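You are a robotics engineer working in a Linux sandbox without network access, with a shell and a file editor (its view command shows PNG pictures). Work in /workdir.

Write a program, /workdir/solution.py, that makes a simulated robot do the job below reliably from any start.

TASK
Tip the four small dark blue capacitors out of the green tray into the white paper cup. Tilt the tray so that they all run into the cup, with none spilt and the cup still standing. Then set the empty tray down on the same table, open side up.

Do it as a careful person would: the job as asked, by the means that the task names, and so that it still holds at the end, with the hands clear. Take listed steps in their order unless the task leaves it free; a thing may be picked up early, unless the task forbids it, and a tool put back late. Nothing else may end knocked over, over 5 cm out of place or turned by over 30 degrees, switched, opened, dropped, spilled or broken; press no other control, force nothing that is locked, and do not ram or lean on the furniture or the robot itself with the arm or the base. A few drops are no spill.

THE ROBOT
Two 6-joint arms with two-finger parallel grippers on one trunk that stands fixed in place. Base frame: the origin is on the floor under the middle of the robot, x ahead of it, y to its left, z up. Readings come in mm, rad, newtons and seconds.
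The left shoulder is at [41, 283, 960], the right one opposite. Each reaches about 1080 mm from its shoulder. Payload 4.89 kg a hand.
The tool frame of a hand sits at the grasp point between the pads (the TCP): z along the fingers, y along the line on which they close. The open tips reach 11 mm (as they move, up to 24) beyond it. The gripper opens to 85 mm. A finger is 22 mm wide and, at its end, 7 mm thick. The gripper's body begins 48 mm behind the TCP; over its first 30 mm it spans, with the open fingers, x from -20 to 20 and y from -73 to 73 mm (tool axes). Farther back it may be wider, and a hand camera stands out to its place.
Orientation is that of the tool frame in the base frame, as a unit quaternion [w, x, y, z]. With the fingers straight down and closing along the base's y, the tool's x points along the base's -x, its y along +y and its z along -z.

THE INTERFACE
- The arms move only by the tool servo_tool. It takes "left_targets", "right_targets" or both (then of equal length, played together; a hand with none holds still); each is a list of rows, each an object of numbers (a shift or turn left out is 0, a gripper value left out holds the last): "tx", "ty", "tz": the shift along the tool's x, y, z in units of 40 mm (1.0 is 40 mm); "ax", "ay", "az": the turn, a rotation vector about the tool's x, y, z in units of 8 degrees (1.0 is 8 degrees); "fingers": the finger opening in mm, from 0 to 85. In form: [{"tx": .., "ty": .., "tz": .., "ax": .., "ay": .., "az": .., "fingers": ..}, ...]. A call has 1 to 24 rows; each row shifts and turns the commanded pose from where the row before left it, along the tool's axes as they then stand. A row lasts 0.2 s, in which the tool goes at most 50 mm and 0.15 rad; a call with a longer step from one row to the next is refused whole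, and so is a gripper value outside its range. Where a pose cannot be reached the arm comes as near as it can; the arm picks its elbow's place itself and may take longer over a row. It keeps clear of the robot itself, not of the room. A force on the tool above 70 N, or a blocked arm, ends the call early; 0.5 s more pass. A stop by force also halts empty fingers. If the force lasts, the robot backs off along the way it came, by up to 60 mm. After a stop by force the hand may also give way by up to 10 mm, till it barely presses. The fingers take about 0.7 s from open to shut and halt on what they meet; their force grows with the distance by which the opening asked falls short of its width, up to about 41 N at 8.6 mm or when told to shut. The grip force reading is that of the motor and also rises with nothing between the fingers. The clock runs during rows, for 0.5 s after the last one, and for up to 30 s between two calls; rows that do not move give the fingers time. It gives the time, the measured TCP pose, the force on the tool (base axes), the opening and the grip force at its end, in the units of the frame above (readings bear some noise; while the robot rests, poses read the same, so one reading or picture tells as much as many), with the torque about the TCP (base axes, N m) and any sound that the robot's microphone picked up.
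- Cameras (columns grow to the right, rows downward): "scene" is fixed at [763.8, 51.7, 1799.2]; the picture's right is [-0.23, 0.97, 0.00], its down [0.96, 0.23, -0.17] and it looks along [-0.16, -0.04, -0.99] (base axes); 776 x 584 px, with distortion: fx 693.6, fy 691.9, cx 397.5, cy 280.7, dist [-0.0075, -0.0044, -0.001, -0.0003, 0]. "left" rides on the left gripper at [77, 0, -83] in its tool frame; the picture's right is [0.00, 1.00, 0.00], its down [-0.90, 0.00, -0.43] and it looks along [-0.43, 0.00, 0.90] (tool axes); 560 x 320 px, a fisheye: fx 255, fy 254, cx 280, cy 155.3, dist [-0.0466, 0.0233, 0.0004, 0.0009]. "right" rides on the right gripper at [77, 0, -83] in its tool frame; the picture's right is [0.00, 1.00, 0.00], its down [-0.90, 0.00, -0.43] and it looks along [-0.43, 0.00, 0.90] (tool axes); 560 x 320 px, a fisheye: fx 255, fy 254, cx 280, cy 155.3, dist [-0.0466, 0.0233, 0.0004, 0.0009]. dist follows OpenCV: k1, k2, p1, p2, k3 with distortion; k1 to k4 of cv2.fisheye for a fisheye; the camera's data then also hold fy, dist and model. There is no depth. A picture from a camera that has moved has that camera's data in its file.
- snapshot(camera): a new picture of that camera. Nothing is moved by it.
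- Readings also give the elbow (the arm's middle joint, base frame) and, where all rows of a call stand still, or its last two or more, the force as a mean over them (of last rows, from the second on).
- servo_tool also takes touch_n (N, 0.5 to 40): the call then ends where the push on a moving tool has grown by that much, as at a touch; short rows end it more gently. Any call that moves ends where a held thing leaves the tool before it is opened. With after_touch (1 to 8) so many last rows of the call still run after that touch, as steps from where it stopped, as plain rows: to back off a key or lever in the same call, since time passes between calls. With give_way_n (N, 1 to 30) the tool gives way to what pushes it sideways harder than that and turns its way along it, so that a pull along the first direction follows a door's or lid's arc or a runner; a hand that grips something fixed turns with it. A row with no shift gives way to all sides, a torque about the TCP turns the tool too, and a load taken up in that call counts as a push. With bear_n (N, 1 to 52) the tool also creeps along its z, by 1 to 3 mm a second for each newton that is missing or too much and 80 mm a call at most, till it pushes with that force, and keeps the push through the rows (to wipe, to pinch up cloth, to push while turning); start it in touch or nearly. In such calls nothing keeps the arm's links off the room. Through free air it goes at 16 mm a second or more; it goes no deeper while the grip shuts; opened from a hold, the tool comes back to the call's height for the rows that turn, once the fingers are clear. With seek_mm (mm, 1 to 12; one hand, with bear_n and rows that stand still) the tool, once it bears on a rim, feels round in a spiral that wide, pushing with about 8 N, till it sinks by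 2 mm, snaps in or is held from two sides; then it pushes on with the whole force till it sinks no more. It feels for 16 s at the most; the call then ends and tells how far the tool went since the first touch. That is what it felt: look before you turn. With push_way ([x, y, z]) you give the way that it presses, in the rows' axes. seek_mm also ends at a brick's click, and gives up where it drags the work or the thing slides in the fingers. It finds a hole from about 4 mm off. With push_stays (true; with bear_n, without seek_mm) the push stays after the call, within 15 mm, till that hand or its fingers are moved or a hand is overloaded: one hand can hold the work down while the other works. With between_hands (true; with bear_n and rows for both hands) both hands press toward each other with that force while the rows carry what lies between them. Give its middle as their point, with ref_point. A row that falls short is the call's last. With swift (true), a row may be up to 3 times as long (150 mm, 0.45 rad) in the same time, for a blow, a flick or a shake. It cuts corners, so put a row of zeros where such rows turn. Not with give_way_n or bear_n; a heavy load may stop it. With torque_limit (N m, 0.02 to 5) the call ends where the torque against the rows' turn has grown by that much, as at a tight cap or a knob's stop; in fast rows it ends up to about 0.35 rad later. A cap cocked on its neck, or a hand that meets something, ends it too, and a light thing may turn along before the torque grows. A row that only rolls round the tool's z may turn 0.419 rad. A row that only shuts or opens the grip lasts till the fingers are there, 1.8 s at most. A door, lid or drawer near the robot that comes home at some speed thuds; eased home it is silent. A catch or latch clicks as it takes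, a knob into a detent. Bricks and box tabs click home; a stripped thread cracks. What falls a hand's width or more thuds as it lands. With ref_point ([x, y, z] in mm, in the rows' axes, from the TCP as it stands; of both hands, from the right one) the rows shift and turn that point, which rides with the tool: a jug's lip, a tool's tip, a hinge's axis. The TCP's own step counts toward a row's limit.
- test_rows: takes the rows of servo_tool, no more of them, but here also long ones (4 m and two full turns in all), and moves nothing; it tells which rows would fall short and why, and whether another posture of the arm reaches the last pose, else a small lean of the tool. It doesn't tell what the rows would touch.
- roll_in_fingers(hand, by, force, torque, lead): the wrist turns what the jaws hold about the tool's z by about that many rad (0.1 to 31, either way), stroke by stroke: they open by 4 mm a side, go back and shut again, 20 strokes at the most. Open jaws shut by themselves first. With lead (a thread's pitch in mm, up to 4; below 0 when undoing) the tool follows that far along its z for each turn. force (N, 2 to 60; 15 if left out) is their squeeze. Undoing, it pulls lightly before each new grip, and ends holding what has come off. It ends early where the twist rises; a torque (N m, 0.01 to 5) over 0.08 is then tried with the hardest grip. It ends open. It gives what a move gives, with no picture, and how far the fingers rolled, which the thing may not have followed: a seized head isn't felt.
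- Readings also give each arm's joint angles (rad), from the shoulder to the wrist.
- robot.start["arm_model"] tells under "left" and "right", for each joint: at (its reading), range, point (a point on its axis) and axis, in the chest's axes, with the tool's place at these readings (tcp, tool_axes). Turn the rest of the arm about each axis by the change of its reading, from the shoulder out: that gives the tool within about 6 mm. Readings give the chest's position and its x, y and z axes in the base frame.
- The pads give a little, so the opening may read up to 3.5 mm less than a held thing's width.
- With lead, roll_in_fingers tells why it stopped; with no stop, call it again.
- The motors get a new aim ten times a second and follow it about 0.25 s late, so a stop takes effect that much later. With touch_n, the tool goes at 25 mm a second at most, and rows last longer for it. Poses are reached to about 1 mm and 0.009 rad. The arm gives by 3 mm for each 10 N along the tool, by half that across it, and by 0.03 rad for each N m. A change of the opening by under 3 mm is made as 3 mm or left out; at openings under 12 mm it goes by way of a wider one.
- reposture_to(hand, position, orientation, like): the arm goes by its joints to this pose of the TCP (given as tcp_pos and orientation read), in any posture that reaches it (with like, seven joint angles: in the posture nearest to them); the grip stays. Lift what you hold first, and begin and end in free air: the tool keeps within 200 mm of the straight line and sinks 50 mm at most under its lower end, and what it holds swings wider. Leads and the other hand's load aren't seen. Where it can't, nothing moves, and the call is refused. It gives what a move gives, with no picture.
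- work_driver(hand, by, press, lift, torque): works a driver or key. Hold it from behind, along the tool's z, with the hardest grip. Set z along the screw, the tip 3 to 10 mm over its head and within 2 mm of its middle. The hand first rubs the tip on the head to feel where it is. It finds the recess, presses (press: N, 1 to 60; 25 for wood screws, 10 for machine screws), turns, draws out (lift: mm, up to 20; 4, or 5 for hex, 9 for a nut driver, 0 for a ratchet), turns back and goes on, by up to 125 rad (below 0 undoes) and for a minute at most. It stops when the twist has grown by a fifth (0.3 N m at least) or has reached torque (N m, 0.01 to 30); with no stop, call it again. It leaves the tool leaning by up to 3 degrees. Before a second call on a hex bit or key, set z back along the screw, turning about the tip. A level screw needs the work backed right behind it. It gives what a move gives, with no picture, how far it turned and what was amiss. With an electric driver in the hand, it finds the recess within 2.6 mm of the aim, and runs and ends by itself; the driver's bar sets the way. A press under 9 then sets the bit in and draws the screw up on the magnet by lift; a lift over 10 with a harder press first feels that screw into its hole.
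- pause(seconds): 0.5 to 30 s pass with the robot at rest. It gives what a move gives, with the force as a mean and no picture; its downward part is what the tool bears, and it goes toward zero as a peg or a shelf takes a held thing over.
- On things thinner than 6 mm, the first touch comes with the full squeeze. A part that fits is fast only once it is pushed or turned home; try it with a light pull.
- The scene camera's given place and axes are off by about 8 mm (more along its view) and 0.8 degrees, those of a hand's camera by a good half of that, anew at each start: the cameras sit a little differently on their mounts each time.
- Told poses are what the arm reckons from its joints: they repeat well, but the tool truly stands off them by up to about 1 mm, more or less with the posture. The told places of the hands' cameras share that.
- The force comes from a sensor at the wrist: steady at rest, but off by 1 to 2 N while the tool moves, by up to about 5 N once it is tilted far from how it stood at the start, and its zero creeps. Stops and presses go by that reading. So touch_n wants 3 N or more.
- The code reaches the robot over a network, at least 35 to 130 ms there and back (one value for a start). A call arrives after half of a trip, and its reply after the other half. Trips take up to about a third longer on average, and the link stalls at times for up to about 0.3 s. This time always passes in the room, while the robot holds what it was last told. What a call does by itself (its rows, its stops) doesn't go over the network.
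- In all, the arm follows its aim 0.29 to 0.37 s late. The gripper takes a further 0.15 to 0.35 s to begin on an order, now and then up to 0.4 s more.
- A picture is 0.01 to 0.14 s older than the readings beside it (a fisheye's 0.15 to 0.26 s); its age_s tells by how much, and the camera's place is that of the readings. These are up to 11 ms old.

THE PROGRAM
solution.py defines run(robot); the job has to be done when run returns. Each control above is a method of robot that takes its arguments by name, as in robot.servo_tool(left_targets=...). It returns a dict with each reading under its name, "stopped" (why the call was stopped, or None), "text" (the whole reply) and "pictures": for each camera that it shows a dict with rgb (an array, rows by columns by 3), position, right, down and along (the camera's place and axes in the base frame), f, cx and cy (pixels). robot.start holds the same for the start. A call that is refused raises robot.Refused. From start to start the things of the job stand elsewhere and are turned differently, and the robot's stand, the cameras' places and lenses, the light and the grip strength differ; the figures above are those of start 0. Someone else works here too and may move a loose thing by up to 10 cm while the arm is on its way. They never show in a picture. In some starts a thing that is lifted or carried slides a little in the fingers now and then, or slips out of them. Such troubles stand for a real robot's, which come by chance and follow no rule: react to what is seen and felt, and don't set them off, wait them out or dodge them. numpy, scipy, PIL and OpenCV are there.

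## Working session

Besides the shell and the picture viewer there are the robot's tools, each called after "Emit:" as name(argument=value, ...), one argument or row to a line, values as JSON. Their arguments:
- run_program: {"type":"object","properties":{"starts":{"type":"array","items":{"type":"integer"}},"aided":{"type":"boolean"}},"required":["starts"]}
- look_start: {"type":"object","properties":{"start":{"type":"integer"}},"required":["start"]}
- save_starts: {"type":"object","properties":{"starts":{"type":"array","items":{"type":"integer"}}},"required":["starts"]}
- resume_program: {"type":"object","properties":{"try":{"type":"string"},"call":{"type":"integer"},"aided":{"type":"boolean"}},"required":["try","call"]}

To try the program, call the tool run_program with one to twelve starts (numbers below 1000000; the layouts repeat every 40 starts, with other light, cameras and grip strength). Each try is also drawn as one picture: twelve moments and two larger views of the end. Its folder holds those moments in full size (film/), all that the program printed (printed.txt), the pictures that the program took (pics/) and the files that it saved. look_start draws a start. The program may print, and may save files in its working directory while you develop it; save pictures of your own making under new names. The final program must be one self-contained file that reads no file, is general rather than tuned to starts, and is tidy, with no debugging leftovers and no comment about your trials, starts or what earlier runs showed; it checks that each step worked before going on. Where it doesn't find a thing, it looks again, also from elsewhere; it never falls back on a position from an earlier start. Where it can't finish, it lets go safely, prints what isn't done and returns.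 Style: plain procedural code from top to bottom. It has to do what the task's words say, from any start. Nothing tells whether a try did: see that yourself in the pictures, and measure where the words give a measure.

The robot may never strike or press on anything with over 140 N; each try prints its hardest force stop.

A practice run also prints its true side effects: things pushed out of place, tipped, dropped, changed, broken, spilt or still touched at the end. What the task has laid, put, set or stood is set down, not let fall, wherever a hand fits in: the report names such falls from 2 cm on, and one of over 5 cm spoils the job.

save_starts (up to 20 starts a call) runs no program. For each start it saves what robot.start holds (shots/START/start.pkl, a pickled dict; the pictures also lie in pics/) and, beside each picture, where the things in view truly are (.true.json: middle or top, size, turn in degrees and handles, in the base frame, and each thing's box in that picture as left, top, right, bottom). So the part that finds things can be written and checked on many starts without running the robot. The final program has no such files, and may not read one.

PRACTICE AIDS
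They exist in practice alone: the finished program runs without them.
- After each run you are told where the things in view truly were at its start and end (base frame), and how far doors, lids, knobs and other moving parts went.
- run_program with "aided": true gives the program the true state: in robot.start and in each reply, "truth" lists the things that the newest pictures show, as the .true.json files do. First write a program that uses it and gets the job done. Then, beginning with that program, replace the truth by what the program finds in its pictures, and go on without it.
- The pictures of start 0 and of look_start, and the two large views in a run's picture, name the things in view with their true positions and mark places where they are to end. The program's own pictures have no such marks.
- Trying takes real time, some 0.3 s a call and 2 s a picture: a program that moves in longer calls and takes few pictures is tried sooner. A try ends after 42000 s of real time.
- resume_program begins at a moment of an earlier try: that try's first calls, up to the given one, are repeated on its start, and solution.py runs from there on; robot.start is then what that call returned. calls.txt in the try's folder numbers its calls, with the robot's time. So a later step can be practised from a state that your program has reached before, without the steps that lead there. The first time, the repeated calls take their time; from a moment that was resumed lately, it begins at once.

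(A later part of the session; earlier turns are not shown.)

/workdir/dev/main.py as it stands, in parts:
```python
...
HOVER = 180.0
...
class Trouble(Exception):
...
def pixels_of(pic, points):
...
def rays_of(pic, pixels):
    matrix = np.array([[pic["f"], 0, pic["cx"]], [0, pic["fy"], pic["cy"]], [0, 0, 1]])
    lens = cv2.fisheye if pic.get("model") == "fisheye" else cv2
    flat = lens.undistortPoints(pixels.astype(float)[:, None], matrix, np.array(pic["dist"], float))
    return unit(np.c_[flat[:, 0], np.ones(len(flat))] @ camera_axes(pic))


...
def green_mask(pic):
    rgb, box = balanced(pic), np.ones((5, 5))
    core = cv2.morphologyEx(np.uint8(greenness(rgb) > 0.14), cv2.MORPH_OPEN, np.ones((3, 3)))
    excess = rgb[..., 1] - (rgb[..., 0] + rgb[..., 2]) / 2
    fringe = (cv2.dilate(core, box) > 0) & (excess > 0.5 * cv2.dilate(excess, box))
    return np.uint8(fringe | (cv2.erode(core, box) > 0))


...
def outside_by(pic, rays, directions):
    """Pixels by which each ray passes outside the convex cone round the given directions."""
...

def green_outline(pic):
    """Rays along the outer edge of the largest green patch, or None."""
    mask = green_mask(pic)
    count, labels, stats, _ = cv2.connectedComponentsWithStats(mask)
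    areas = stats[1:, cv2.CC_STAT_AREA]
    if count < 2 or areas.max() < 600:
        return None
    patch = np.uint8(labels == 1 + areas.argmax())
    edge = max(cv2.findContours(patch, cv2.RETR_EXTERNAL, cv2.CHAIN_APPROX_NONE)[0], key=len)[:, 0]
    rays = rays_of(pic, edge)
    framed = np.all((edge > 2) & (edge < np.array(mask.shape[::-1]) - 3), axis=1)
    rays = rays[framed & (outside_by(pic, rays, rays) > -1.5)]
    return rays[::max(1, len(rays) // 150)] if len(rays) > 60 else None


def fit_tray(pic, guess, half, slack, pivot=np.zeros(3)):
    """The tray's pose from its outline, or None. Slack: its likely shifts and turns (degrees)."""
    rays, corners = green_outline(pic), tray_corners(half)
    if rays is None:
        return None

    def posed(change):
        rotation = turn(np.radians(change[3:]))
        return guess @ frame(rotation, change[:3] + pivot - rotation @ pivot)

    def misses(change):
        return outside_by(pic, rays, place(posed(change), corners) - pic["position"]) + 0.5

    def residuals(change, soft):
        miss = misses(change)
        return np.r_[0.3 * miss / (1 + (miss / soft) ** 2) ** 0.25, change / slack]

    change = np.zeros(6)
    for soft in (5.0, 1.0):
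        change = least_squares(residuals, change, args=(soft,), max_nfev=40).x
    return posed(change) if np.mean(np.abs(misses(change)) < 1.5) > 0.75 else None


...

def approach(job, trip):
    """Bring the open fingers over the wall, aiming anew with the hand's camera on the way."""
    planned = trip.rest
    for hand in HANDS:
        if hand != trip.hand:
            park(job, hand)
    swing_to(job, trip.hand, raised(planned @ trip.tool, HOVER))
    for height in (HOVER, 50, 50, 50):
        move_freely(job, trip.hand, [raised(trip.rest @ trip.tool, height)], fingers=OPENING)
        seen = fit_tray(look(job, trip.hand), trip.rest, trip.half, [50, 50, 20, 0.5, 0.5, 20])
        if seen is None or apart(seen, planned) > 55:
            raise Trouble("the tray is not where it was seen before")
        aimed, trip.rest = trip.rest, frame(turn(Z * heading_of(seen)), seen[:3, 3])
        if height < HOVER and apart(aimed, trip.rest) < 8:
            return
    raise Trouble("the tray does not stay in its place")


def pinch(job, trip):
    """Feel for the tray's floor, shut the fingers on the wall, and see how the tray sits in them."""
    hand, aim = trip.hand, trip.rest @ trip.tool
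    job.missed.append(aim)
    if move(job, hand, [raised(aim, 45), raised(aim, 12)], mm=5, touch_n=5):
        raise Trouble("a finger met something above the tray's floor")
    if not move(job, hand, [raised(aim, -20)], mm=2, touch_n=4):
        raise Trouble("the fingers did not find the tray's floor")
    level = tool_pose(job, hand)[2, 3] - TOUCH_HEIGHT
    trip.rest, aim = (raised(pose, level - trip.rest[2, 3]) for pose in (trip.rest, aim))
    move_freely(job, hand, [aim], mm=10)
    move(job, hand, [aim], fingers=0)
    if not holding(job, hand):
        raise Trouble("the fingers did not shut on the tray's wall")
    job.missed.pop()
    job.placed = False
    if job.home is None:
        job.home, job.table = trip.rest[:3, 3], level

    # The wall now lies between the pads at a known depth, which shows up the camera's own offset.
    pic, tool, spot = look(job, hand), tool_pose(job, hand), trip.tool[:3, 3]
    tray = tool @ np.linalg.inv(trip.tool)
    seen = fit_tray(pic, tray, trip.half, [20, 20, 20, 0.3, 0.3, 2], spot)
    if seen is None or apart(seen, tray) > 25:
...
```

```bash
cd /workdir; cut -c1-190 runs/005_start17/log.txt
```

```text
1 repos left 0 t 1.8 [400.0, 479.8, 1200.3] F [1.1, -0.3, 0.3] w 85.2 0.0  
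2 repos right 0 t 3.3 [400.0, -480.0, 1200.2] F [0.6, 1.0, -0.1] w 85.2 0.1  
3 snap scene [('pri', [810.0, 70.0, 755.0], -90.0, 0), ('pap', [829.0, -151.0, 786.0], 177.0, 0)]
    find_tray [820.3  55.1 737.8] [-0.  -0.  89.9]
    find_cup [ 837.6 -163.5  829.8]
    survey load 493
    plan_trip ('right', True, np.float64(0.5), array([ 0. , 78.5, 29.9]), array([ -0.,  -8., -15., -23., -30., -38., -45., -53., -60., -68., -68., -68., -68., -68.]))
4 repos right 0 t 7.5 [820.0, 133.6, 947.2] F [-0.3, 2.1, 2.4] w 85.2 0.1  
5 servo right 4 t 9.0 [820.7, 133.5, 948.3] F [-1.2, 1.5, 2.6] w 32.4 0.0  
6 snap right [('pri', [810.0, 70.0, 755.0], -90.0, 0), ('pap', [829.0, -151.0, 786.0], 177.0, 0)]
7 servo right 7 t 11.2 [812.1, 144.9, 812.3] F [0.0, 1.6, 2.5] w 32.4 0.0  
8 snap right [('pri', [810.0, 70.0, 755.0], -90.0, 0), ('pap', [829.0, -151.0, 786.0], 177.0, 0)]
    approach [812.1  63.9 733.6] [0.  0.  0.1]
9 servo right 9 t 13.8 [812.4, 142.2, 776.4] F [-0.9, 1.2, 2.9] w 32.4 0.1  
10 servo right 18 t 16.1 [811.9, 142.0, 765.8] F [0.2, 1.8, 4.1] w 32.4 0.1  stopped in row 8 (right hand): the force on the tool changed by as much as was asked; the commanded pose now l
11 servo right 2 t 17.3 [812.1, 142.9, 768.2] F [0.1, 1.4, 3.6] w 32.4 0.1  
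12 servo right 4 t 18.8 [811.9, 142.8, 768.1] F [0.0, 1.8, 2.7] w 3.2 35.6  
13 snap right [('pri', [810.0, 65.0, 755.0], -90.0, 0), ('pap', [829.0, -151.0, 786.0], 177.0, 0)]
    pinch table 738.4 shift [-5.6  0.  -4.6] pinch [ 2.4 78.5 29.8]
14 servo right 4 t 20.4 [814.7, 141.7, 788.1] F [-0.4, 2.0, 1.3] w 2.8 36.6  
15 snap right [('pri', [812.0, 64.0, 775.0], -90.0, 0), ('pap', [829.0, -151.0, 786.0], 177.0, 0)]
    watch centre [812.   63.4 772.3] slide [ 0.3 -0.   0.1] [-0.4  0.  -0.4]
16 snap scene [('pri', [812.0, 64.0, 775.0], -90.0, 0), ('pap', [829.0, -151.0, 786.0], 177.0, 0)]
    find_cup [ 837.3 -164.7  830.4]
17 servo right 17 t 24.8 [842.6, 126.6, 861.3] F [0.2, 1.9, 0.1] w 2.8 36.3  
18 snap right [('pri', [813.0, 64.0, 824.0], -109.0, 30), ('pap', [829.0, -151.0, 786.0], 177.0, 0)]
    watch centre [812.3  63.9 821.6] slide [-0.1  0.2  0.2] [-0.3 -0.1 -0.4]
19 servo right 14 t 28.4 [868.5, 75.5, 953.9] F [0.1, 2.9, 1.2] w 2.8 35.9  
20 snap right [('pri', [813.0, 64.0, 899.0], -153.0, 70), ('pap', [829.0, -151.0, 786.0], 177.0, 0)]
    watch centre [812.5  63.7 897.7] slide [-0.3  0.2  0.4] [-0.2 -0.1 -0.2]
21 servo right 16 t 32.4 [913.7, -156.4, 1022.9] F [-0.4, 2.6, 1.3] w 2.8 36.5  
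22 snap right [('pri', [867.0, -129.0, 965.0], 167.0, 78), ('pap', [829.0, -151.0, 786.0], 177.0, 0)]
    watch centre [ 866.7 -129.1  963.5] slide [-3.4  0.2  2.2] [-0.4 -3.5 -0.3]
    find_cup [ 828.7 -150.1  830.4]
23 servo right 2 t 33.7 [903.4, -142.5, 1025.6] F [0.2, 1.9, 1.4] w 2.8 35.9  
24 snap right [('pri', [855.0, -115.0, 968.0], 168.0, 80), ('pap', [829.0, -151.0, 786.0], 177.0, 0)]
    watch centre [ 855.4 -115.1  966.8] slide [-3.8  0.4  2. ] [-0.2 -3.3 -0.3]
    find_cup [ 828.7 -150.4  830.4]
    load_seen (1237, array([-12. ,  14.3, -16. ]))
25 servo right 11 t 36.7 [881.5, -188.1, 995.4] F [0.1, 2.6, 2.6] w 2.8 35.5  
26 snap right [('pri', [841.0, -143.0, 943.0], 149.0, 99), ('pap', [829.0, -151.0, 786.0], 177.0, 0)]
    watch centre [ 840.8 -142.9  941.9] slide [-3.7  0.7  2.4] [-0.2 -3.7 -0.1]
    find_cup [ 828.7 -149.5  830.4]
27 servo right 24 t 42.4 [859.1, -244.6, 969.2] F [-1.0, 1.1, 5.0] w 2.8 36.6 thud 
28 snap right [('pri', [826.0, -181.0, 933.0], 129.0, 124), ('pap', [827.0, -155.0, 786.0], 178.0, 0)]
    watch centre [ 826.4 -181.   931.5] slide [-4.9  0.6  1.9] [-0.2 -1.6 -0.3]
    load_seen (0, '')
29 servo right 24 t 48.0 [865.5, 75.2, 958.0] F [0.1, 1.7, 1.9] w 2.8 35.7  
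30 snap right [('pri', [812.0, 65.0, 900.0], -153.0, 69), ('pap', [827.0, -155.0, 786.0], 178.0, 0)]
    watch centre [811.8  65.3 898. ] slide [-4.1  0.6  3.2] [-0.  -2.8 -0.3]
31 servo right 19 t 52.6 [809.9, 142.7, 792.0] F [-0.6, 1.1, 0.9] w 2.8 36.1  
32 snap right [('pri', [811.0, 65.0, 776.0], -90.0, 0), ('pap', [827.0, -155.0, 786.0], 178.0, 0)]
    watch centre [810.8  64.4 773.8] slide [-3.2  0.   2.7] [-0.5 -3.4 -0.4]
    load_seen (0, '')
33 servo right 4 t 54.3 [810.9, 142.3, 778.4] F [-0.2, 1.6, 1.4] w 2.8 35.8  
34 servo right 13 t 56.4 [811.5, 142.4, 770.7] F [0.3, 1.6, 2.4] w 2.8 35.9  stopped in row 8 (right hand): the force on the tool changed by as much as was asked; the commanded pose now l
35 snap right [('pri', [813.0, 65.0, 756.0], -90.0, 1), ('pap', [827.0, -155.0, 786.0], 178.0, 0)]
    watch centre [812.2  63.8 753.7] slide [-3.1  0.1  2.5] [-0.5 -3.4 -0.5]
36 servo right 4 t 58.6 [811.5, 142.3, 770.6] F [-0.5, 1.4, 1.9] w 32.0 0.1  
37 servo right 11 t 61.5 [811.8, 142.4, 948.9] F [0.1, 1.6, 1.4] w 32.0 0.0  
38 repos right 0 t 64.7 [400.0, -480.1, 1199.6] F [0.6, 1.0, 0.5] w 32.0 0.1  
39 snap scene [('pri', [813.0, 65.0, 755.0], -90.0, 0), ('pap', [827.0, -155.0, 786.0], 178.0, 0)]
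    find_tray [822.9  50.  737. ] [ 0.  -0.  89.6]
    find_cup [ 835.5 -168.6  830.4]
    survey load 0
PRINT Done: the tray is tipped out and set down, and the cup stands.
```

View /workdir/runs/005_start17/film.png

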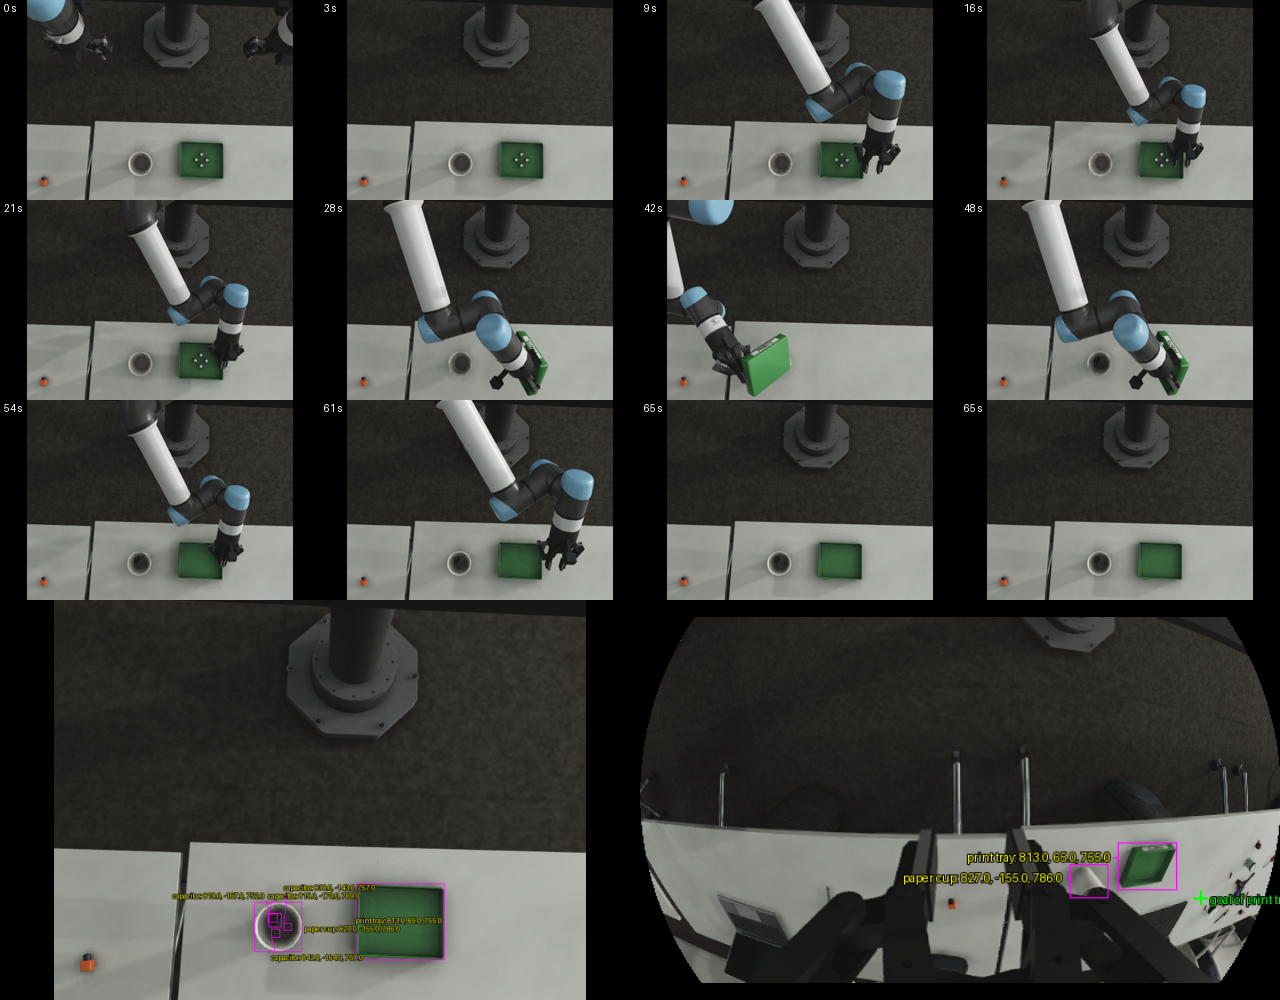

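Emit:
run_program(
  starts=[0,1,5,10,11,13,15],
  aided=true,
)

```text
start 0: the program ran to its end; ended at 67 s after 39 calls; force stops 0; side effects: none; picture: runs/006_start0/film.png
truly, at the start (base frame, mm): print tray middle [810.0, 220.0, 755.0], turned -90.0 degrees; paper cup middle [829.0, -1.0, 786.0], turned 177.0 degrees; capacitor middle [810.0, 200.0, 755.0], turned 180.0 degrees; capacitor middle [810.0, 240.0, 755.0], turned 180.0 degrees; capacitor middle [830.0, 220.0, 755.0], turned 180.0 degrees; capacitor middle [790.0, 220.0, 755.0], turned 180.0 degrees; third wall-side table top top [1045.0, 634.0, 740.0], turned -89.0 degrees
truly, at the end (base frame, mm): print tray middle [809.0, 218.0, 755.0], turned -91.0 degrees; paper cup middle [827.0, -5.0, 786.0], turned 179.0 degrees; capacitor middle [830.0, -4.0, 752.0], turned 102.0 degrees; capacitor middle [811.0, -10.0, 757.0], turned 91.0 degrees; capacitor middle [828.0, 9.0, 752.0], turned 101.0 degrees; capacitor middle [831.0, -20.0, 752.0], turned -75.0 degrees; third wall-side table top top [1045.0, 634.0, 740.0], turned -89.0 degrees
Done: the tray is tipped out and set down, and the cup stands.

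start 1: the program ran to its end; ended at 148 s after 85 calls; force stops 0; side effects: none; picture: runs/006_start1/film.png
truly, at the start (base frame, mm): print tray middle [810.0, 170.0, 755.0], turned -90.0 degrees; paper cup middle [829.0, -51.0, 786.0], turned 177.0 degrees; capacitor middle [810.0, 150.0, 755.0], turned 180.0 degrees; capacitor middle [810.0, 190.0, 755.0], turned 180.0 degrees; capacitor middle [830.0, 170.0, 755.0], turned 180.0 degrees; capacitor middle [790.0, 170.0, 755.0], turned 180.0 degrees; third wall-side table top top [1045.0, 584.0, 740.0], turned -89.0 degrees
truly, at the end (base frame, mm): print tray middle [810.0, 170.0, 755.0], turned -90.0 degrees; paper cup middle [829.0, -51.0, 786.0], turned 177.0 degrees; capacitor middle [810.0, 150.0, 755.0], turned 180.0 degrees; capacitor middle [810.0, 190.0, 755.0], turned 180.0 degrees; capacitor middle [830.0, 170.0, 755.0], turned 180.0 degrees; capacitor middle [790.0, 170.0, 755.0], turned 180.0 degrees; third wall-side table top top [1045.0, 584.0, 740.0], turned -89.0 degrees; laptop middle [1170.0, 350.0, 748.0], turned -85.0 degrees
Looking again: the tray is not where it was seen before.
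Looking again: the tray is not where it was seen before.
Looking again: the tray is not where it was seen before.
Looking again: the tray is not where it was seen before.
Looking again: the tray is not where it was seen before.
Looking again: the tray is not where it was seen before.
Looking again: the tray is not where it was seen before.
Looking again: the tray is not where it was seen before.
Looking again: the tray is not where it was seen before.
Looking again: the tray is not where it was seen before.
Looking again: the tray is not where it was seen before.
Looking again: the tray is not where it was seen before.
Not done.

start 5: the program ran to its end; ended at 190 s after 110 calls; force stops 0; side effects: none; picture: runs/006_start5/film.png
truly, at the start (base frame, mm): print tray middle [860.0, 170.0, 755.0], turned -90.0 degrees; paper cup middle [879.0, -51.0, 786.0], turned 177.0 degrees; capacitor middle [860.0, 150.0, 755.0], turned 180.0 degrees; capacitor middle [860.0, 190.0, 755.0], turned 180.0 degrees; capacitor middle [880.0, 170.0, 755.0], turned 180.0 degrees; capacitor middle [840.0, 170.0, 755.0], turned 180.0 degrees; third wall-side table top top [1095.0, 583.0, 740.0], turned -89.0 degrees
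truly, at the end (base frame, mm): print tray middle [884.0, 173.0, 755.0], turned -92.0 degrees; paper cup middle [870.0, -57.0, 786.0], turned -180.0 degrees; capacitor middle [871.0, -70.0, 752.0], turned 113.0 degrees; capacitor middle [862.0, -47.0, 752.0], turned 162.0 degrees; capacitor middle [886.0, -53.0, 752.0], turned -172.0 degrees; capacitor middle [855.0, -63.0, 757.0], turned 125.0 degrees; third wall-side table top top [1095.0, 583.0, 740.0], turned -89.0 degrees
Looking again: the tray is not where it was seen before.
Looking again: the tray is not where it was seen before.
Looking again: the tray has left the fingers.
Looking again: the tray is not where it was seen before.
Looking again: the tray is not where it was seen before.
Looking again: the tray is not where it was seen before.
Looking again: the tray is not where it was seen before.
Looking again: the tray is not where it was seen before.
Looking again: the tray is not where it was seen before.
Looking again: the tray is not where it was seen before.
Looking again: the tray is not where it was seen before.
Looking again: the tray is not where it was seen before.
Not done.

start 10: the program ran to its end; ended at 143 s after 85 calls; force stops 0; side effects: none; picture: runs/006_start10/film.png
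truly, at the start (base frame, mm): print tray middle [760.0, 170.0, 755.0], turned -90.0 degrees; paper cup middle [779.0, -51.0, 786.0], turned 177.0 degrees; capacitor middle [760.0, 150.0, 755.0], turned 180.0 degrees; capacitor middle [760.0, 190.0, 755.0], turned 180.0 degrees; capacitor middle [780.0, 170.0, 755.0], turned 180.0 degrees; capacitor middle [740.0, 170.0, 755.0], turned 180.0 degrees; third wall-side table top top [995.0, 584.0, 740.0], turned -89.0 degrees
truly, at the end (base frame, mm): print tray middle [760.0, 170.0, 755.0], turned -90.0 degrees; paper cup middle [779.0, -51.0, 786.0], turned 177.0 degrees; capacitor middle [760.0, 150.0, 755.0], turned 180.0 degrees; capacitor middle [760.0, 190.0, 755.0], turned 180.0 degrees; capacitor middle [740.0, 170.0, 755.0], turned 180.0 degrees; third wall-side table top top [995.0, 584.0, 740.0], turned -89.0 degrees; laptop middle [1120.0, 350.0, 748.0], turned -85.0 degrees
Looking again: the tray is not where it was seen before.
Looking again: the tray is not where it was seen before.
Looking again: the tray is not where it was seen before.
Looking again: the tray is not where it was seen before.
Looking again: the tray is not where it was seen before.
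Looking again: the tray is not where it was seen before.
Looking again: the tray is not where it was seen before.
Looking again: the tray is not where it was seen before.
Looking again: the tray is not where it was seen before.
Looking again: the tray is not where it was seen before.
Looking again: the tray is not where it was seen before.
Looking again: the tray is not where it was seen before.
Not done.

start 11: the program ran to its end; ended at 66 s after 39 calls; force stops 0; side effects: none; picture: runs/006_start11/film.png
truly, at the start (base frame, mm): print tray middle [760.0, 170.0, 755.0], turned -90.0 degrees; paper cup middle [779.0, -51.0, 786.0], turned 177.0 degrees; capacitor middle [760.0, 150.0, 755.0], turned 180.0 degrees; capacitor middle [760.0, 190.0, 755.0], turned 180.0 degrees; capacitor middle [780.0, 170.0, 755.0], turned 180.0 degrees; capacitor middle [740.0, 170.0, 755.0], turned 180.0 degrees; third wall-side table top top [995.0, 584.0, 740.0], turned -89.0 degrees
truly, at the end (base frame, mm): print tray middle [763.0, 174.0, 755.0], turned -90.0 degrees; paper cup middle [777.0, -53.0, 786.0], turned -179.0 degrees; capacitor middle [760.0, -49.0, 757.0], turned -54.0 degrees; capacitor middle [779.0, -39.0, 752.0], turned -89.0 degrees; capacitor middle [792.0, -62.0, 757.0], turned 87.0 degrees; capacitor middle [771.0, -70.0, 757.0], turned 59.0 degrees; third wall-side table top top [995.0, 584.0, 740.0], turned -89.0 degrees
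Done: the tray is tipped out and set down, and the cup stands.

start 13: the program ran to its end; ended at 65 s after 39 calls; force stops 0; side effects: none; picture: runs/006_start13/film.png
truly, at the start (base frame, mm): print tray middle [710.0, 120.0, 755.0], turned -90.0 degrees; paper cup middle [729.0, -101.0, 786.0], turned 177.0 degrees; capacitor middle [710.0, 100.0, 755.0], turned 180.0 degrees; capacitor middle [710.0, 140.0, 755.0], turned 180.0 degrees; capacitor middle [730.0, 120.0, 755.0], turned 180.0 degrees; capacitor middle [690.0, 120.0, 755.0], turned 180.0 degrees; third wall-side table top top [945.0, 534.0, 740.0], turned -89.0 degrees
truly, at the end (base frame, mm): print tray middle [710.0, 118.0, 755.0], turned -90.0 degrees; paper cup middle [727.0, -102.0, 786.0], turned 179.0 degrees; capacitor middle [733.0, -113.0, 752.0], turned 103.0 degrees; capacitor middle [737.0, -95.0, 752.0], turned 125.0 degrees; capacitor middle [712.0, -111.0, 757.0], turned 115.0 degrees; capacitor middle [722.0, -89.0, 753.0], turned 128.0 degrees; third wall-side table top top [945.0, 534.0, 740.0], turned -89.0 degrees
Done: the tray is tipped out and set down, and the cup stands.

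start 15: the program ran to its end; ended at 139 s after 85 calls; force stops 0; side effects: none; picture: runs/006_start15/film.png
truly, at the start (base frame, mm): print tray middle [760.0, 220.0, 755.0], turned -90.0 degrees; paper cup middle [779.0, -1.0, 786.0], turned 177.0 degrees; capacitor middle [760.0, 200.0, 755.0], turned 180.0 degrees; capacitor middle [760.0, 240.0, 755.0], turned 180.0 degrees; capacitor middle [780.0, 220.0, 755.0], turned 180.0 degrees; capacitor middle [740.0, 220.0, 755.0], turned 180.0 degrees; third wall-side table top top [995.0, 634.0, 740.0], turned -89.0 degrees
truly, at the end (base frame, mm): print tray middle [760.0, 220.0, 755.0], turned -90.0 degrees; paper cup middle [779.0, -1.0, 786.0], turned 177.0 degrees; capacitor middle [760.0, 200.0, 755.0], turned 180.0 degrees; capacitor middle [760.0, 240.0, 755.0], turned 180.0 degrees; capacitor middle [740.0, 220.0, 755.0], turned 180.0 degrees; third wall-side table top top [995.0, 634.0, 740.0], turned -89.0 degrees; laptop middle [1120.0, 400.0, 748.0], turned -85.0 degrees
Looking again: the tray is not where it was seen before.
Looking again: the tray is not where it was seen before.
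Looking again: the tray is not where it was seen before.
Looking again: the tray is not where it was seen before.
Looking again: the tray is not where it was seen before.
Looking again: the tray is not where it was seen before.
Looking again: the tray is not where it was seen before.
Looking again: the tray is not where it was seen before.
Looking again: the tray is not where it was seen before.
Looking again: the tray is not where it was seen before.
Looking again: the tray is not where it was seen before.
Looking again: the tray is not where it was seen before.
Not done.
```

```bash
cd /workdir; head -14 runs/006_start1/log.txt | cut -c1-170; for s in 1 5 10 15; do ls runs/006_start$s/p00*left.pkl; done; cat > dev/ev2.py <<'EOF'
from main import *
import pickle,sys
ims=[]
for f in sys.argv[1:]:
    r=pickle.load(open(f,'rb')); pic=list(r['pictures'].values())[0]
    m=green_mask(pic); a=pic['rgb'].copy(); a[m>0]=a[m>0]//2+np.uint8([100,0,100])
    rays=green_outline(pic)
    if rays is not None:
        for p in pixels_of(pic,pic['position']+rays*100): cv2.circle(a,tuple(int(v) for v in p.round()),1,(255,255,0),-1)
    ims.append(a)
while len(ims)%2: ims.append(ims[0]*0)
cv2.imwrite('/workdir/dev/m.png',np.vstack([np.hstack(ims[i:i+2]) for i in range(0,len(ims),2)])[...,::-1])
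EOF
python dev/ev2.py runs/006_start{1,5,10,15}/p006_left.pkl
```

```text
1 repos left 0 t 1.5 [399.9, 480.2, 1200.6] F [0.3, -0.3, -0.1] w 85.1 0.0  
2 repos right 0 t 3.3 [400.1, -480.3, 1199.9] F [-0.3, -0.1, -0.1] w 85.1 0.0  
3 snap scene [('pri', [810.0, 170.0, 755.0], -90.0, 0), ('pap', [829.0, -51.0, 786.0], 177.0, 0)]
    find_tray [825.4 170.4 756.8] [ 0.   0.  89.9]
    find_cup [842.9 -46.1 848.8]
    survey load 377
    plan_trip ('left', True, np.float64(0.4), array([ 0. , 63.5, 29.9]), array([-90., -90., -90., -90., -90., -90., -90., -90., -90., -98., -98., -98., -98., -98.]))
4 repos left 0 t 7.5 [888.6, 169.9, 966.6] F [0.0, 0.7, 0.0] w 85.1 0.0  
5 servo left 4 t 9.8 [889.0, 170.4, 966.4] F [-0.1, 0.3, -0.3] w 32.0 0.1  
6 snap left [('pri', [810.0, 170.0, 755.0], -90.0, 0), ('pap', [829.0, -51.0, 786.0], 177.0, 0)]
7 servo left 4 t 11.6 [889.0, 170.4, 966.4] F [-0.2, 0.2, -0.4] w 32.0 0.0  
8 servo left 3 t 13.1 [889.0, 170.4, 966.4] F [-0.5, 0.5, -0.2] w 32.0 0.0  
PRINT Looking again: the tray is not where it was seen before.
9 repos left 0 t 16.3 [399.5, 479.8, 1200.2] F [0.3, 0.4, -0.3] w 32.0 0.0  
runs/006_start1/p006_left.pkl
runs/006_start5/p006_left.pkl
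runs/006_start10/p006_left.pkl
runs/006_start15/p006_left.pkl
```

View /workdir/dev/m.png

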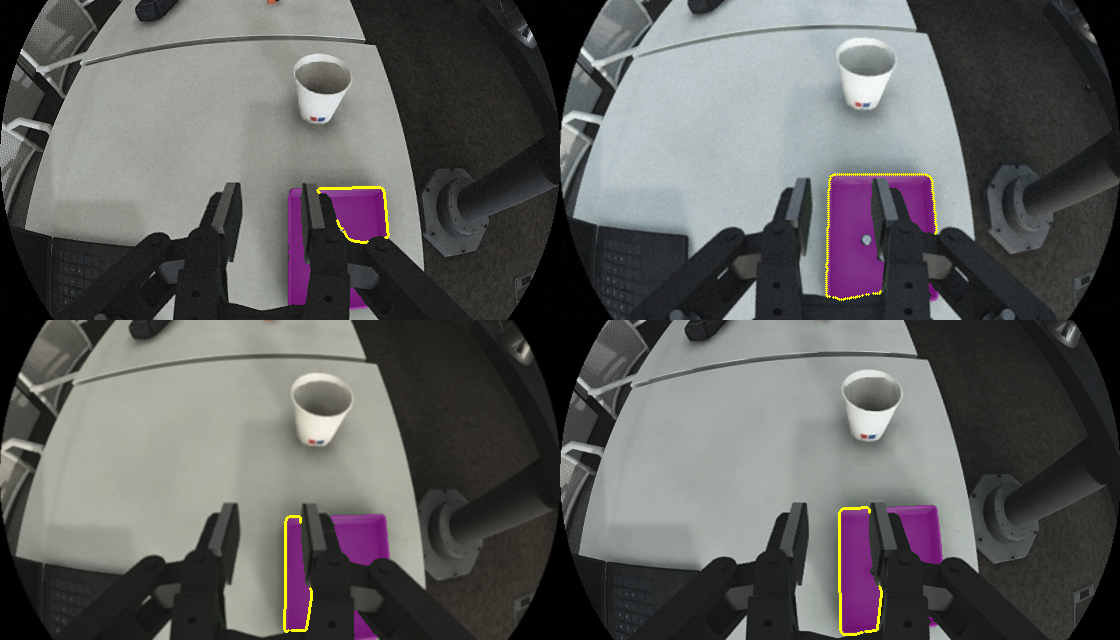

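```bash
cd /workdir/dev; python - <<'EOF'
import re
s=open('main.py').read()
a=s.index('def green_outline'); b=s.index('def fit_tray')
s=s[:a]+'''def green_outline(pic):
    """Rays along the outer edge of the largest green thing, which a finger may cut in two."""
    count, labels, stats, _ = cv2.connectedComponentsWithStats(green_mask(pic))
    areas = np.r_[0, stats[1:, cv2.CC_STAT_AREA]]
    if areas.max() < 600:
        return None
    beside = labels[cv2.dilate(np.uint8(labels == areas.argmax()), np.ones((61, 61))) > 0]
    patches = np.isin(labels, beside[areas[beside] > 0.2 * areas.max()])
    edge = np.vstack(cv2.findContours(np.uint8(patches), cv2.RETR_EXTERNAL, cv2.CHAIN_APPROX_NONE)[0])
    rays = rays_of(pic, edge[:, 0])
    framed = np.all((edge[:, 0] > 2) & (edge[:, 0] < np.array(labels.shape[::-1]) - 3), axis=1)
    rays = rays[framed & (outside_by(pic, rays, rays) > -1.5)]
    return rays[::max(1, len(rays) // 150)] if len(rays) > 60 else None


'''+s[b:]
s=s.replace('''    return posed(change) if np.mean(np.abs(misses(change)) < 1.5) > 0.75 else None
''','''    miss = misses(change)
    return posed(change) if np.mean(np.abs(miss) < 1.5) > 0.65 and np.mean(miss > 2) < 0.1 else None
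''')
s=s.replace("for height in (HOVER, 50, 50, 50):","for height in (110, 50, 50, 50):").replace("if height < HOVER and apart","if height == 50 and apart")
s=s.replace("    job.missed.append(aim)\n","").replace("    job.missed.pop()\n","")
s=s.replace('''        approach(job, trip)
        pinch(job, trip)
''','''        job.missed.append(trip.rest @ trip.tool)
        approach(job, trip)
        pinch(job, trip)
        job.missed.pop()
''')
open('main.py','w').write(s)
EOF
cd ..; cat dev/main.py dev/wrap.py > solution.py; grep -v '^    ' runs/006_start5/log.txt | sed -n '18,52p' | cut -c1-150
```

```text
16 repos left 0 t 26.1 [399.8, 480.6, 1200.0] F [0.2, -0.5, 1.0] w 32.4 0.1  
17 snap scene [('pri', [860.0, 170.0, 755.0], -90.0, 0), ('pap', [879.0, -51.0, 786.0], 177.0, 0)]
18 repos left 0 t 30.1 [909.3, 177.2, 942.4] F [0.3, -0.4, 0.4] w 32.4 0.0  
19 servo left 4 t 31.5 [909.2, 177.5, 942.4] F [0.2, -0.5, 0.4] w 32.4 0.0  
20 snap left [('pri', [860.0, 170.0, 755.0], -90.0, 0), ('pap', [879.0, -51.0, 786.0], 177.0, 0)]
21 servo left 7 t 33.7 [923.6, 161.4, 812.3] F [0.8, -0.2, 0.3] w 32.4 0.1  
22 snap left [('pri', [860.0, 170.0, 755.0], -90.0, 0), ('pap', [879.0, -51.0, 786.0], 177.0, 0)]
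23 servo left 9 t 36.4 [922.0, 163.2, 777.1] F [0.8, -0.6, 0.5] w 32.4 0.1  
24 servo left 18 t 38.8 [922.2, 163.8, 767.0] F [1.1, -0.1, 0.9] w 32.4 0.6  stopped in row 8 (left hand): the force on the tool changed by as much as
25 servo left 2 t 39.9 [922.5, 162.6, 769.0] F [0.6, -0.3, -0.1] w 32.4 0.0  
26 servo left 4 t 41.3 [922.4, 162.5, 769.8] F [0.3, -0.6, -0.4] w 2.7 23.4  
27 snap left [('pri', [859.0, 170.0, 755.0], -90.0, 0), ('pap', [879.0, -51.0, 786.0], 177.0, 0)]
28 servo left 4 t 42.9 [921.8, 161.6, 789.6] F [0.5, -0.4, -0.9] w 2.7 23.0  
29 snap left [('pri', [859.0, 168.0, 774.0], -89.0, 1), ('pap', [879.0, -51.0, 786.0], 177.0, 0)]
30 snap scene [('pri', [859.0, 168.0, 774.0], -89.0, 1), ('pap', [879.0, -51.0, 786.0], 177.0, 0)]
31 servo left 15 t 46.8 [913.3, 150.8, 856.3] F [0.5, -0.1, -1.3] w 2.7 23.2  
32 snap left [('pri', [859.0, 166.0, 823.0], -85.0, 30), ('pap', [879.0, -51.0, 786.0], 177.0, 0)]
33 servo left 12 t 50.0 [892.7, 129.8, 943.8] F [1.1, 0.0, -1.5] w 2.7 22.7  
34 snap left [('pri', [858.0, 166.0, 901.0], -64.0, 70), ('pap', [879.0, -51.0, 786.0], 177.0, 0)]
35 servo left 14 t 53.6 [916.2, -50.8, 1010.8] F [0.9, 0.2, -1.7] w 2.7 23.3  
36 snap left [('pri', [892.0, -6.0, 969.0], -61.0, 80), ('pap', [879.0, -51.0, 786.0], 177.0, 0)]
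37 servo left 2 t 54.8 [927.3, -60.4, 1012.4] F [0.4, -0.7, -1.4] w 2.7 23.7  
38 snap left [('pri', [903.0, -16.0, 971.0], -62.0, 80), ('pap', [879.0, -51.0, 786.0], 177.0, 0)]
39 servo left 11 t 57.9 [894.1, -90.2, 980.6] F [1.2, 0.3, -1.5] w 2.7 23.2  
40 snap left [('pri', [881.0, -37.0, 944.0], -41.0, 100), ('pap', [879.0, -51.0, 786.0], 177.0, 0)]
41 servo left 23 t 63.3 [851.3, -124.8, 958.3] F [1.0, 0.7, -2.1] w 3.3 22.9 thud 
42 snap left [('pri', [849.0, -66.0, 931.0], -22.0, 124), ('pap', [870.0, -57.0, 786.0], -180.0, 0)]
43 servo left 24 t 69.0 [892.4, 133.1, 945.1] F [0.8, -0.1, -0.8] w 2.7 22.7  
44 snap left [('pri', [858.0, 165.0, 900.0], -66.0, 68), ('pap', [870.0, -57.0, 786.0], -180.0, 0)]
45 servo left 15 t 71.7 [918.5, 160.0, 828.1] F [0.5, -1.2, -0.2] w 0.0 20.3  stopped in row 11 (left hand): the held thing left the tool; the command
46 servo left 4 t 73.8 [918.4, 160.1, 828.8] F [0.4, -0.6, 0.4] w 32.1 0.0  
47 servo left 9 t 76.2 [918.1, 159.8, 949.4] F [0.1, -0.7, -0.2] w 32.1 0.0  
PRINT Looking again: the tray has left the fingers.
48 repos left 0 t 79.4 [399.6, 480.5, 1200.2] F [-0.2, -0.2, 0.5] w 32.1 0.0  
49 snap scene [('pri', [884.0, 173.0, 755.0], -92.0, 0), ('pap', [870.0, -57.0, 786.0], -180.0, 0)]
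```

Emit:
run_program(
  starts=[1,5,10,15,3,4,6,7],
  aided=true,
)

```text
start 1: the program ran to its end; ended at 160 s after 98 calls; force stops 0; side effects: none; picture: runs/007_start1/film.png
truly, at the start (base frame, mm): print tray middle [810.0, 170.0, 755.0], turned -90.0 degrees; paper cup middle [829.0, -51.0, 786.0], turned 177.0 degrees; capacitor middle [810.0, 150.0, 755.0], turned 180.0 degrees; capacitor middle [810.0, 190.0, 755.0], turned 180.0 degrees; capacitor middle [830.0, 170.0, 755.0], turned 180.0 degrees; capacitor middle [790.0, 170.0, 755.0], turned 180.0 degrees; third wall-side table top top [1045.0, 584.0, 740.0], turned -89.0 degrees
truly, at the end (base frame, mm): print tray middle [965.0, 160.0, 755.0], turned -100.0 degrees; paper cup middle [826.0, -49.0, 786.0], turned -178.0 degrees; capacitor middle [841.0, -51.0, 752.0], turned 178.0 degrees; capacitor middle [814.0, -49.0, 752.0], turned 28.0 degrees; capacitor middle [829.0, -38.0, 752.0], turned 175.0 degrees; capacitor middle [829.0, -61.0, 757.0], turned 171.0 degrees; third wall-side table top top [1045.0, 584.0, 740.0], turned -89.0 degrees
truly, parts that move: laptop lid turns from 0 (shut) to 135 (open) degrees: 108 at the start, 108 to 108 on the way, 108 at the end
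Putting the tray down: the tray has slid too far in the fingers.
Looking again: the tray has left the fingers.
Looking again: the tray has left the fingers.
Looking again: the tray is not where it was seen before.
Putting the tray down: the tray has slid too far in the fingers.
Done: the tray is tipped out and set down, and the cup stands.

start 5: the program ran to its end; ended at 90 s after 57 calls; force stops 0; side effects: none; picture: runs/007_start5/film.png
truly, at the start (base frame, mm): print tray middle [860.0, 170.0, 755.0], turned -90.0 degrees; paper cup middle [879.0, -51.0, 786.0], turned 177.0 degrees; capacitor middle [860.0, 150.0, 755.0], turned 180.0 degrees; capacitor middle [860.0, 190.0, 755.0], turned 180.0 degrees; capacitor middle [880.0, 170.0, 755.0], turned 180.0 degrees; capacitor middle [840.0, 170.0, 755.0], turned 180.0 degrees; third wall-side table top top [1095.0, 583.0, 740.0], turned -89.0 degrees
truly, at the end (base frame, mm): print tray middle [886.0, 181.0, 755.0], turned -94.0 degrees; paper cup middle [873.0, -53.0, 786.0], turned 175.0 degrees; capacitor middle [877.0, -70.0, 757.0], turned 124.0 degrees; capacitor middle [857.0, -55.0, 757.0], turned 147.0 degrees; capacitor middle [863.0, -40.0, 757.0], turned -171.0 degrees; capacitor middle [882.0, -40.0, 753.0], turned 60.0 degrees; third wall-side table top top [1095.0, 583.0, 740.0], turned -89.0 degrees
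Looking again: the tray has left the fingers.
Done: the tray is tipped out and set down, and the cup stands.

start 10: the program ran to its end; ended at 65 s after 39 calls; force stops 0; side effects: none; picture: runs/007_start10/film.png
truly, at the start (base frame, mm): print tray middle [760.0, 170.0, 755.0], turned -90.0 degrees; paper cup middle [779.0, -51.0, 786.0], turned 177.0 degrees; capacitor middle [760.0, 150.0, 755.0], turned 180.0 degrees; capacitor middle [760.0, 190.0, 755.0], turned 180.0 degrees; capacitor middle [780.0, 170.0, 755.0], turned 180.0 degrees; capacitor middle [740.0, 170.0, 755.0], turned 180.0 degrees; third wall-side table top top [995.0, 584.0, 740.0], turned -89.0 degrees
truly, at the end (base frame, mm): print tray middle [765.0, 170.0, 755.0], turned -90.0 degrees; paper cup middle [774.0, -53.0, 786.0], turned 174.0 degrees; capacitor middle [786.0, -45.0, 757.0], turned -109.0 degrees; capacitor middle [761.0, -49.0, 753.0], turned 167.0 degrees; capacitor middle [790.0, -58.0, 757.0], turned 17.0 degrees; capacitor middle [773.0, -68.0, 752.0], turned 92.0 degrees; third wall-side table top top [995.0, 584.0, 740.0], turned -89.0 degrees
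Done: the tray is tipped out and set down, and the cup stands.

start 15: the program ran to its end; ended at 90 s after 57 calls; force stops 0; side effects: none; picture: runs/007_start15/film.png
truly, at the start (base frame, mm): print tray middle [760.0, 220.0, 755.0], turned -90.0 degrees; paper cup middle [779.0, -1.0, 786.0], turned 177.0 degrees; capacitor middle [760.0, 200.0, 755.0], turned 180.0 degrees; capacitor middle [760.0, 240.0, 755.0], turned 180.0 degrees; capacitor middle [780.0, 220.0, 755.0], turned 180.0 degrees; capacitor middle [740.0, 220.0, 755.0], turned 180.0 degrees; third wall-side table top top [995.0, 634.0, 740.0], turned -89.0 degrees
truly, at the end (base frame, mm): print tray middle [763.0, 218.0, 755.0], turned -93.0 degrees; paper cup middle [772.0, -2.0, 786.0], turned 179.0 degrees; capacitor middle [756.0, -8.0, 757.0], turned 154.0 degrees; capacitor middle [760.0, 9.0, 757.0], turned 36.0 degrees; capacitor middle [775.0, -14.0, 752.0], turned 47.0 degrees; capacitor middle [787.0, 5.0, 752.0], turned 28.0 degrees; third wall-side table top top [995.0, 634.0, 740.0], turned -89.0 degrees
Looking again: the tray has left the fingers.
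Done: the tray is tipped out and set down, and the cup stands.

start 3: the program ran to its end; ended at 64 s after 37 calls; force stops 0; side effects: none; picture: runs/007_start3/film.png
truly, at the start (base frame, mm): print tray middle [710.0, 20.0, 755.0], turned -90.0 degrees; paper cup middle [729.0, -201.0, 786.0], turned 177.0 degrees; capacitor middle [710.0, 0.0, 755.0], turned 180.0 degrees; capacitor middle [710.0, 40.0, 755.0], turned 180.0 degrees; capacitor middle [730.0, 20.0, 755.0], turned 180.0 degrees; capacitor middle [690.0, 20.0, 755.0], turned 180.0 degrees; third wall-side table top top [945.0, 434.0, 740.0], turned -89.0 degrees; mini camera middle [808.0, -555.0, 749.0], turned -81.0 degrees
truly, at the end (base frame, mm): print tray middle [705.0, 16.0, 755.0], turned -90.0 degrees; paper cup middle [726.0, -201.0, 786.0], turned 177.0 degrees; capacitor middle [714.0, -209.0, 764.0], turned 170.0 degrees; capacitor middle [729.0, -188.0, 752.0], turned -92.0 degrees; capacitor middle [738.0, -202.0, 752.0], turned 118.0 degrees; third wall-side table top top [945.0, 434.0, 740.0], turned -89.0 degrees
Done: the tray is tipped out and set down, and the cup stands.

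start 4: the program ran to its end; ended at 65 s after 39 calls; force stops 0; side effects: none; picture: runs/007_start4/film.png
truly, at the start (base frame, mm): print tray middle [860.0, 120.0, 755.0], turned -90.0 degrees; paper cup middle [879.0, -101.0, 786.0], turned 177.0 degrees; capacitor middle [860.0, 100.0, 755.0], turned 180.0 degrees; capacitor middle [860.0, 140.0, 755.0], turned 180.0 degrees; capacitor middle [880.0, 120.0, 755.0], turned 180.0 degrees; capacitor middle [840.0, 120.0, 755.0], turned 180.0 degrees; third wall-side table top top [1095.0, 533.0, 740.0], turned -89.0 degrees
truly, at the end (base frame, mm): print tray middle [864.0, 121.0, 755.0], turned -91.0 degrees; paper cup middle [876.0, -109.0, 786.0], turned 178.0 degrees; capacitor middle [871.0, -126.0, 757.0], turned 66.0 degrees; capacitor middle [886.0, -114.0, 753.0], turned 63.0 degrees; capacitor middle [885.0, -98.0, 752.0], turned -117.0 degrees; capacitor middle [858.0, -107.0, 757.0], turned 126.0 degrees; third wall-side table top top [1095.0, 533.0, 740.0], turned -89.0 degrees
Done: the tray is tipped out and set down, and the cup stands.

start 6: the program ran to its end; ended at 65 s after 37 calls; force stops 0; side effects: none; picture: runs/007_start6/film.png
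truly, at the start (base frame, mm): print tray middle [760.0, 220.0, 755.0], turned -90.0 degrees; paper cup middle [779.0, -1.0, 786.0], turned 177.0 degrees; capacitor middle [760.0, 200.0, 755.0], turned 180.0 degrees; capacitor middle [760.0, 240.0, 755.0], turned 180.0 degrees; capacitor middle [780.0, 220.0, 755.0], turned 180.0 degrees; capacitor middle [740.0, 220.0, 755.0], turned 180.0 degrees; third wall-side table top top [995.0, 634.0, 740.0], turned -89.0 degrees
truly, at the end (base frame, mm): print tray middle [760.0, 221.0, 755.0], turned -90.0 degrees; paper cup middle [775.0, -6.0, 786.0], turned 170.0 degrees; capacitor middle [773.0, -25.0, 774.0], turned -92.0 degrees; capacitor middle [765.0, 8.0, 757.0], turned 43.0 degrees; capacitor middle [760.0, -4.0, 757.0], turned 106.0 degrees; third wall-side table top top [995.0, 634.0, 740.0], turned -89.0 degrees
Done: the tray is tipped out and set down, and the cup stands.

start 7: the program ran to its end; ended at 72 s after 45 calls; force stops 0; side effects: none; picture: runs/007_start7/film.png
truly, at the start (base frame, mm): print tray middle [860.0, 120.0, 755.0], turned -90.0 degrees; paper cup middle [879.0, -100.0, 786.0], turned 177.0 degrees; capacitor middle [860.0, 100.0, 755.0], turned -180.0 degrees; capacitor middle [860.0, 140.0, 755.0], turned -180.0 degrees; capacitor middle [880.0, 120.0, 755.0], turned -180.0 degrees; capacitor middle [840.0, 120.0, 755.0], turned -180.0 degrees; third wall-side table top top [1095.0, 534.0, 740.0], turned -89.0 degrees
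truly, at the end (base frame, mm): print tray middle [858.0, 119.0, 755.0], turned -90.0 degrees; paper cup middle [870.0, -106.0, 786.0], turned 175.0 degrees; capacitor middle [881.0, -112.0, 752.0], turned -53.0 degrees; capacitor middle [854.0, -109.0, 757.0], turned 113.0 degrees; capacitor middle [877.0, -97.0, 752.0], turned -41.0 degrees; capacitor middle [871.0, -103.0, 770.0], turned 103.0 degrees; third wall-side table top top [1095.0, 534.0, 740.0], turned -89.0 degrees
Done: the tray is tipped out and set down, and the cup stands.
```

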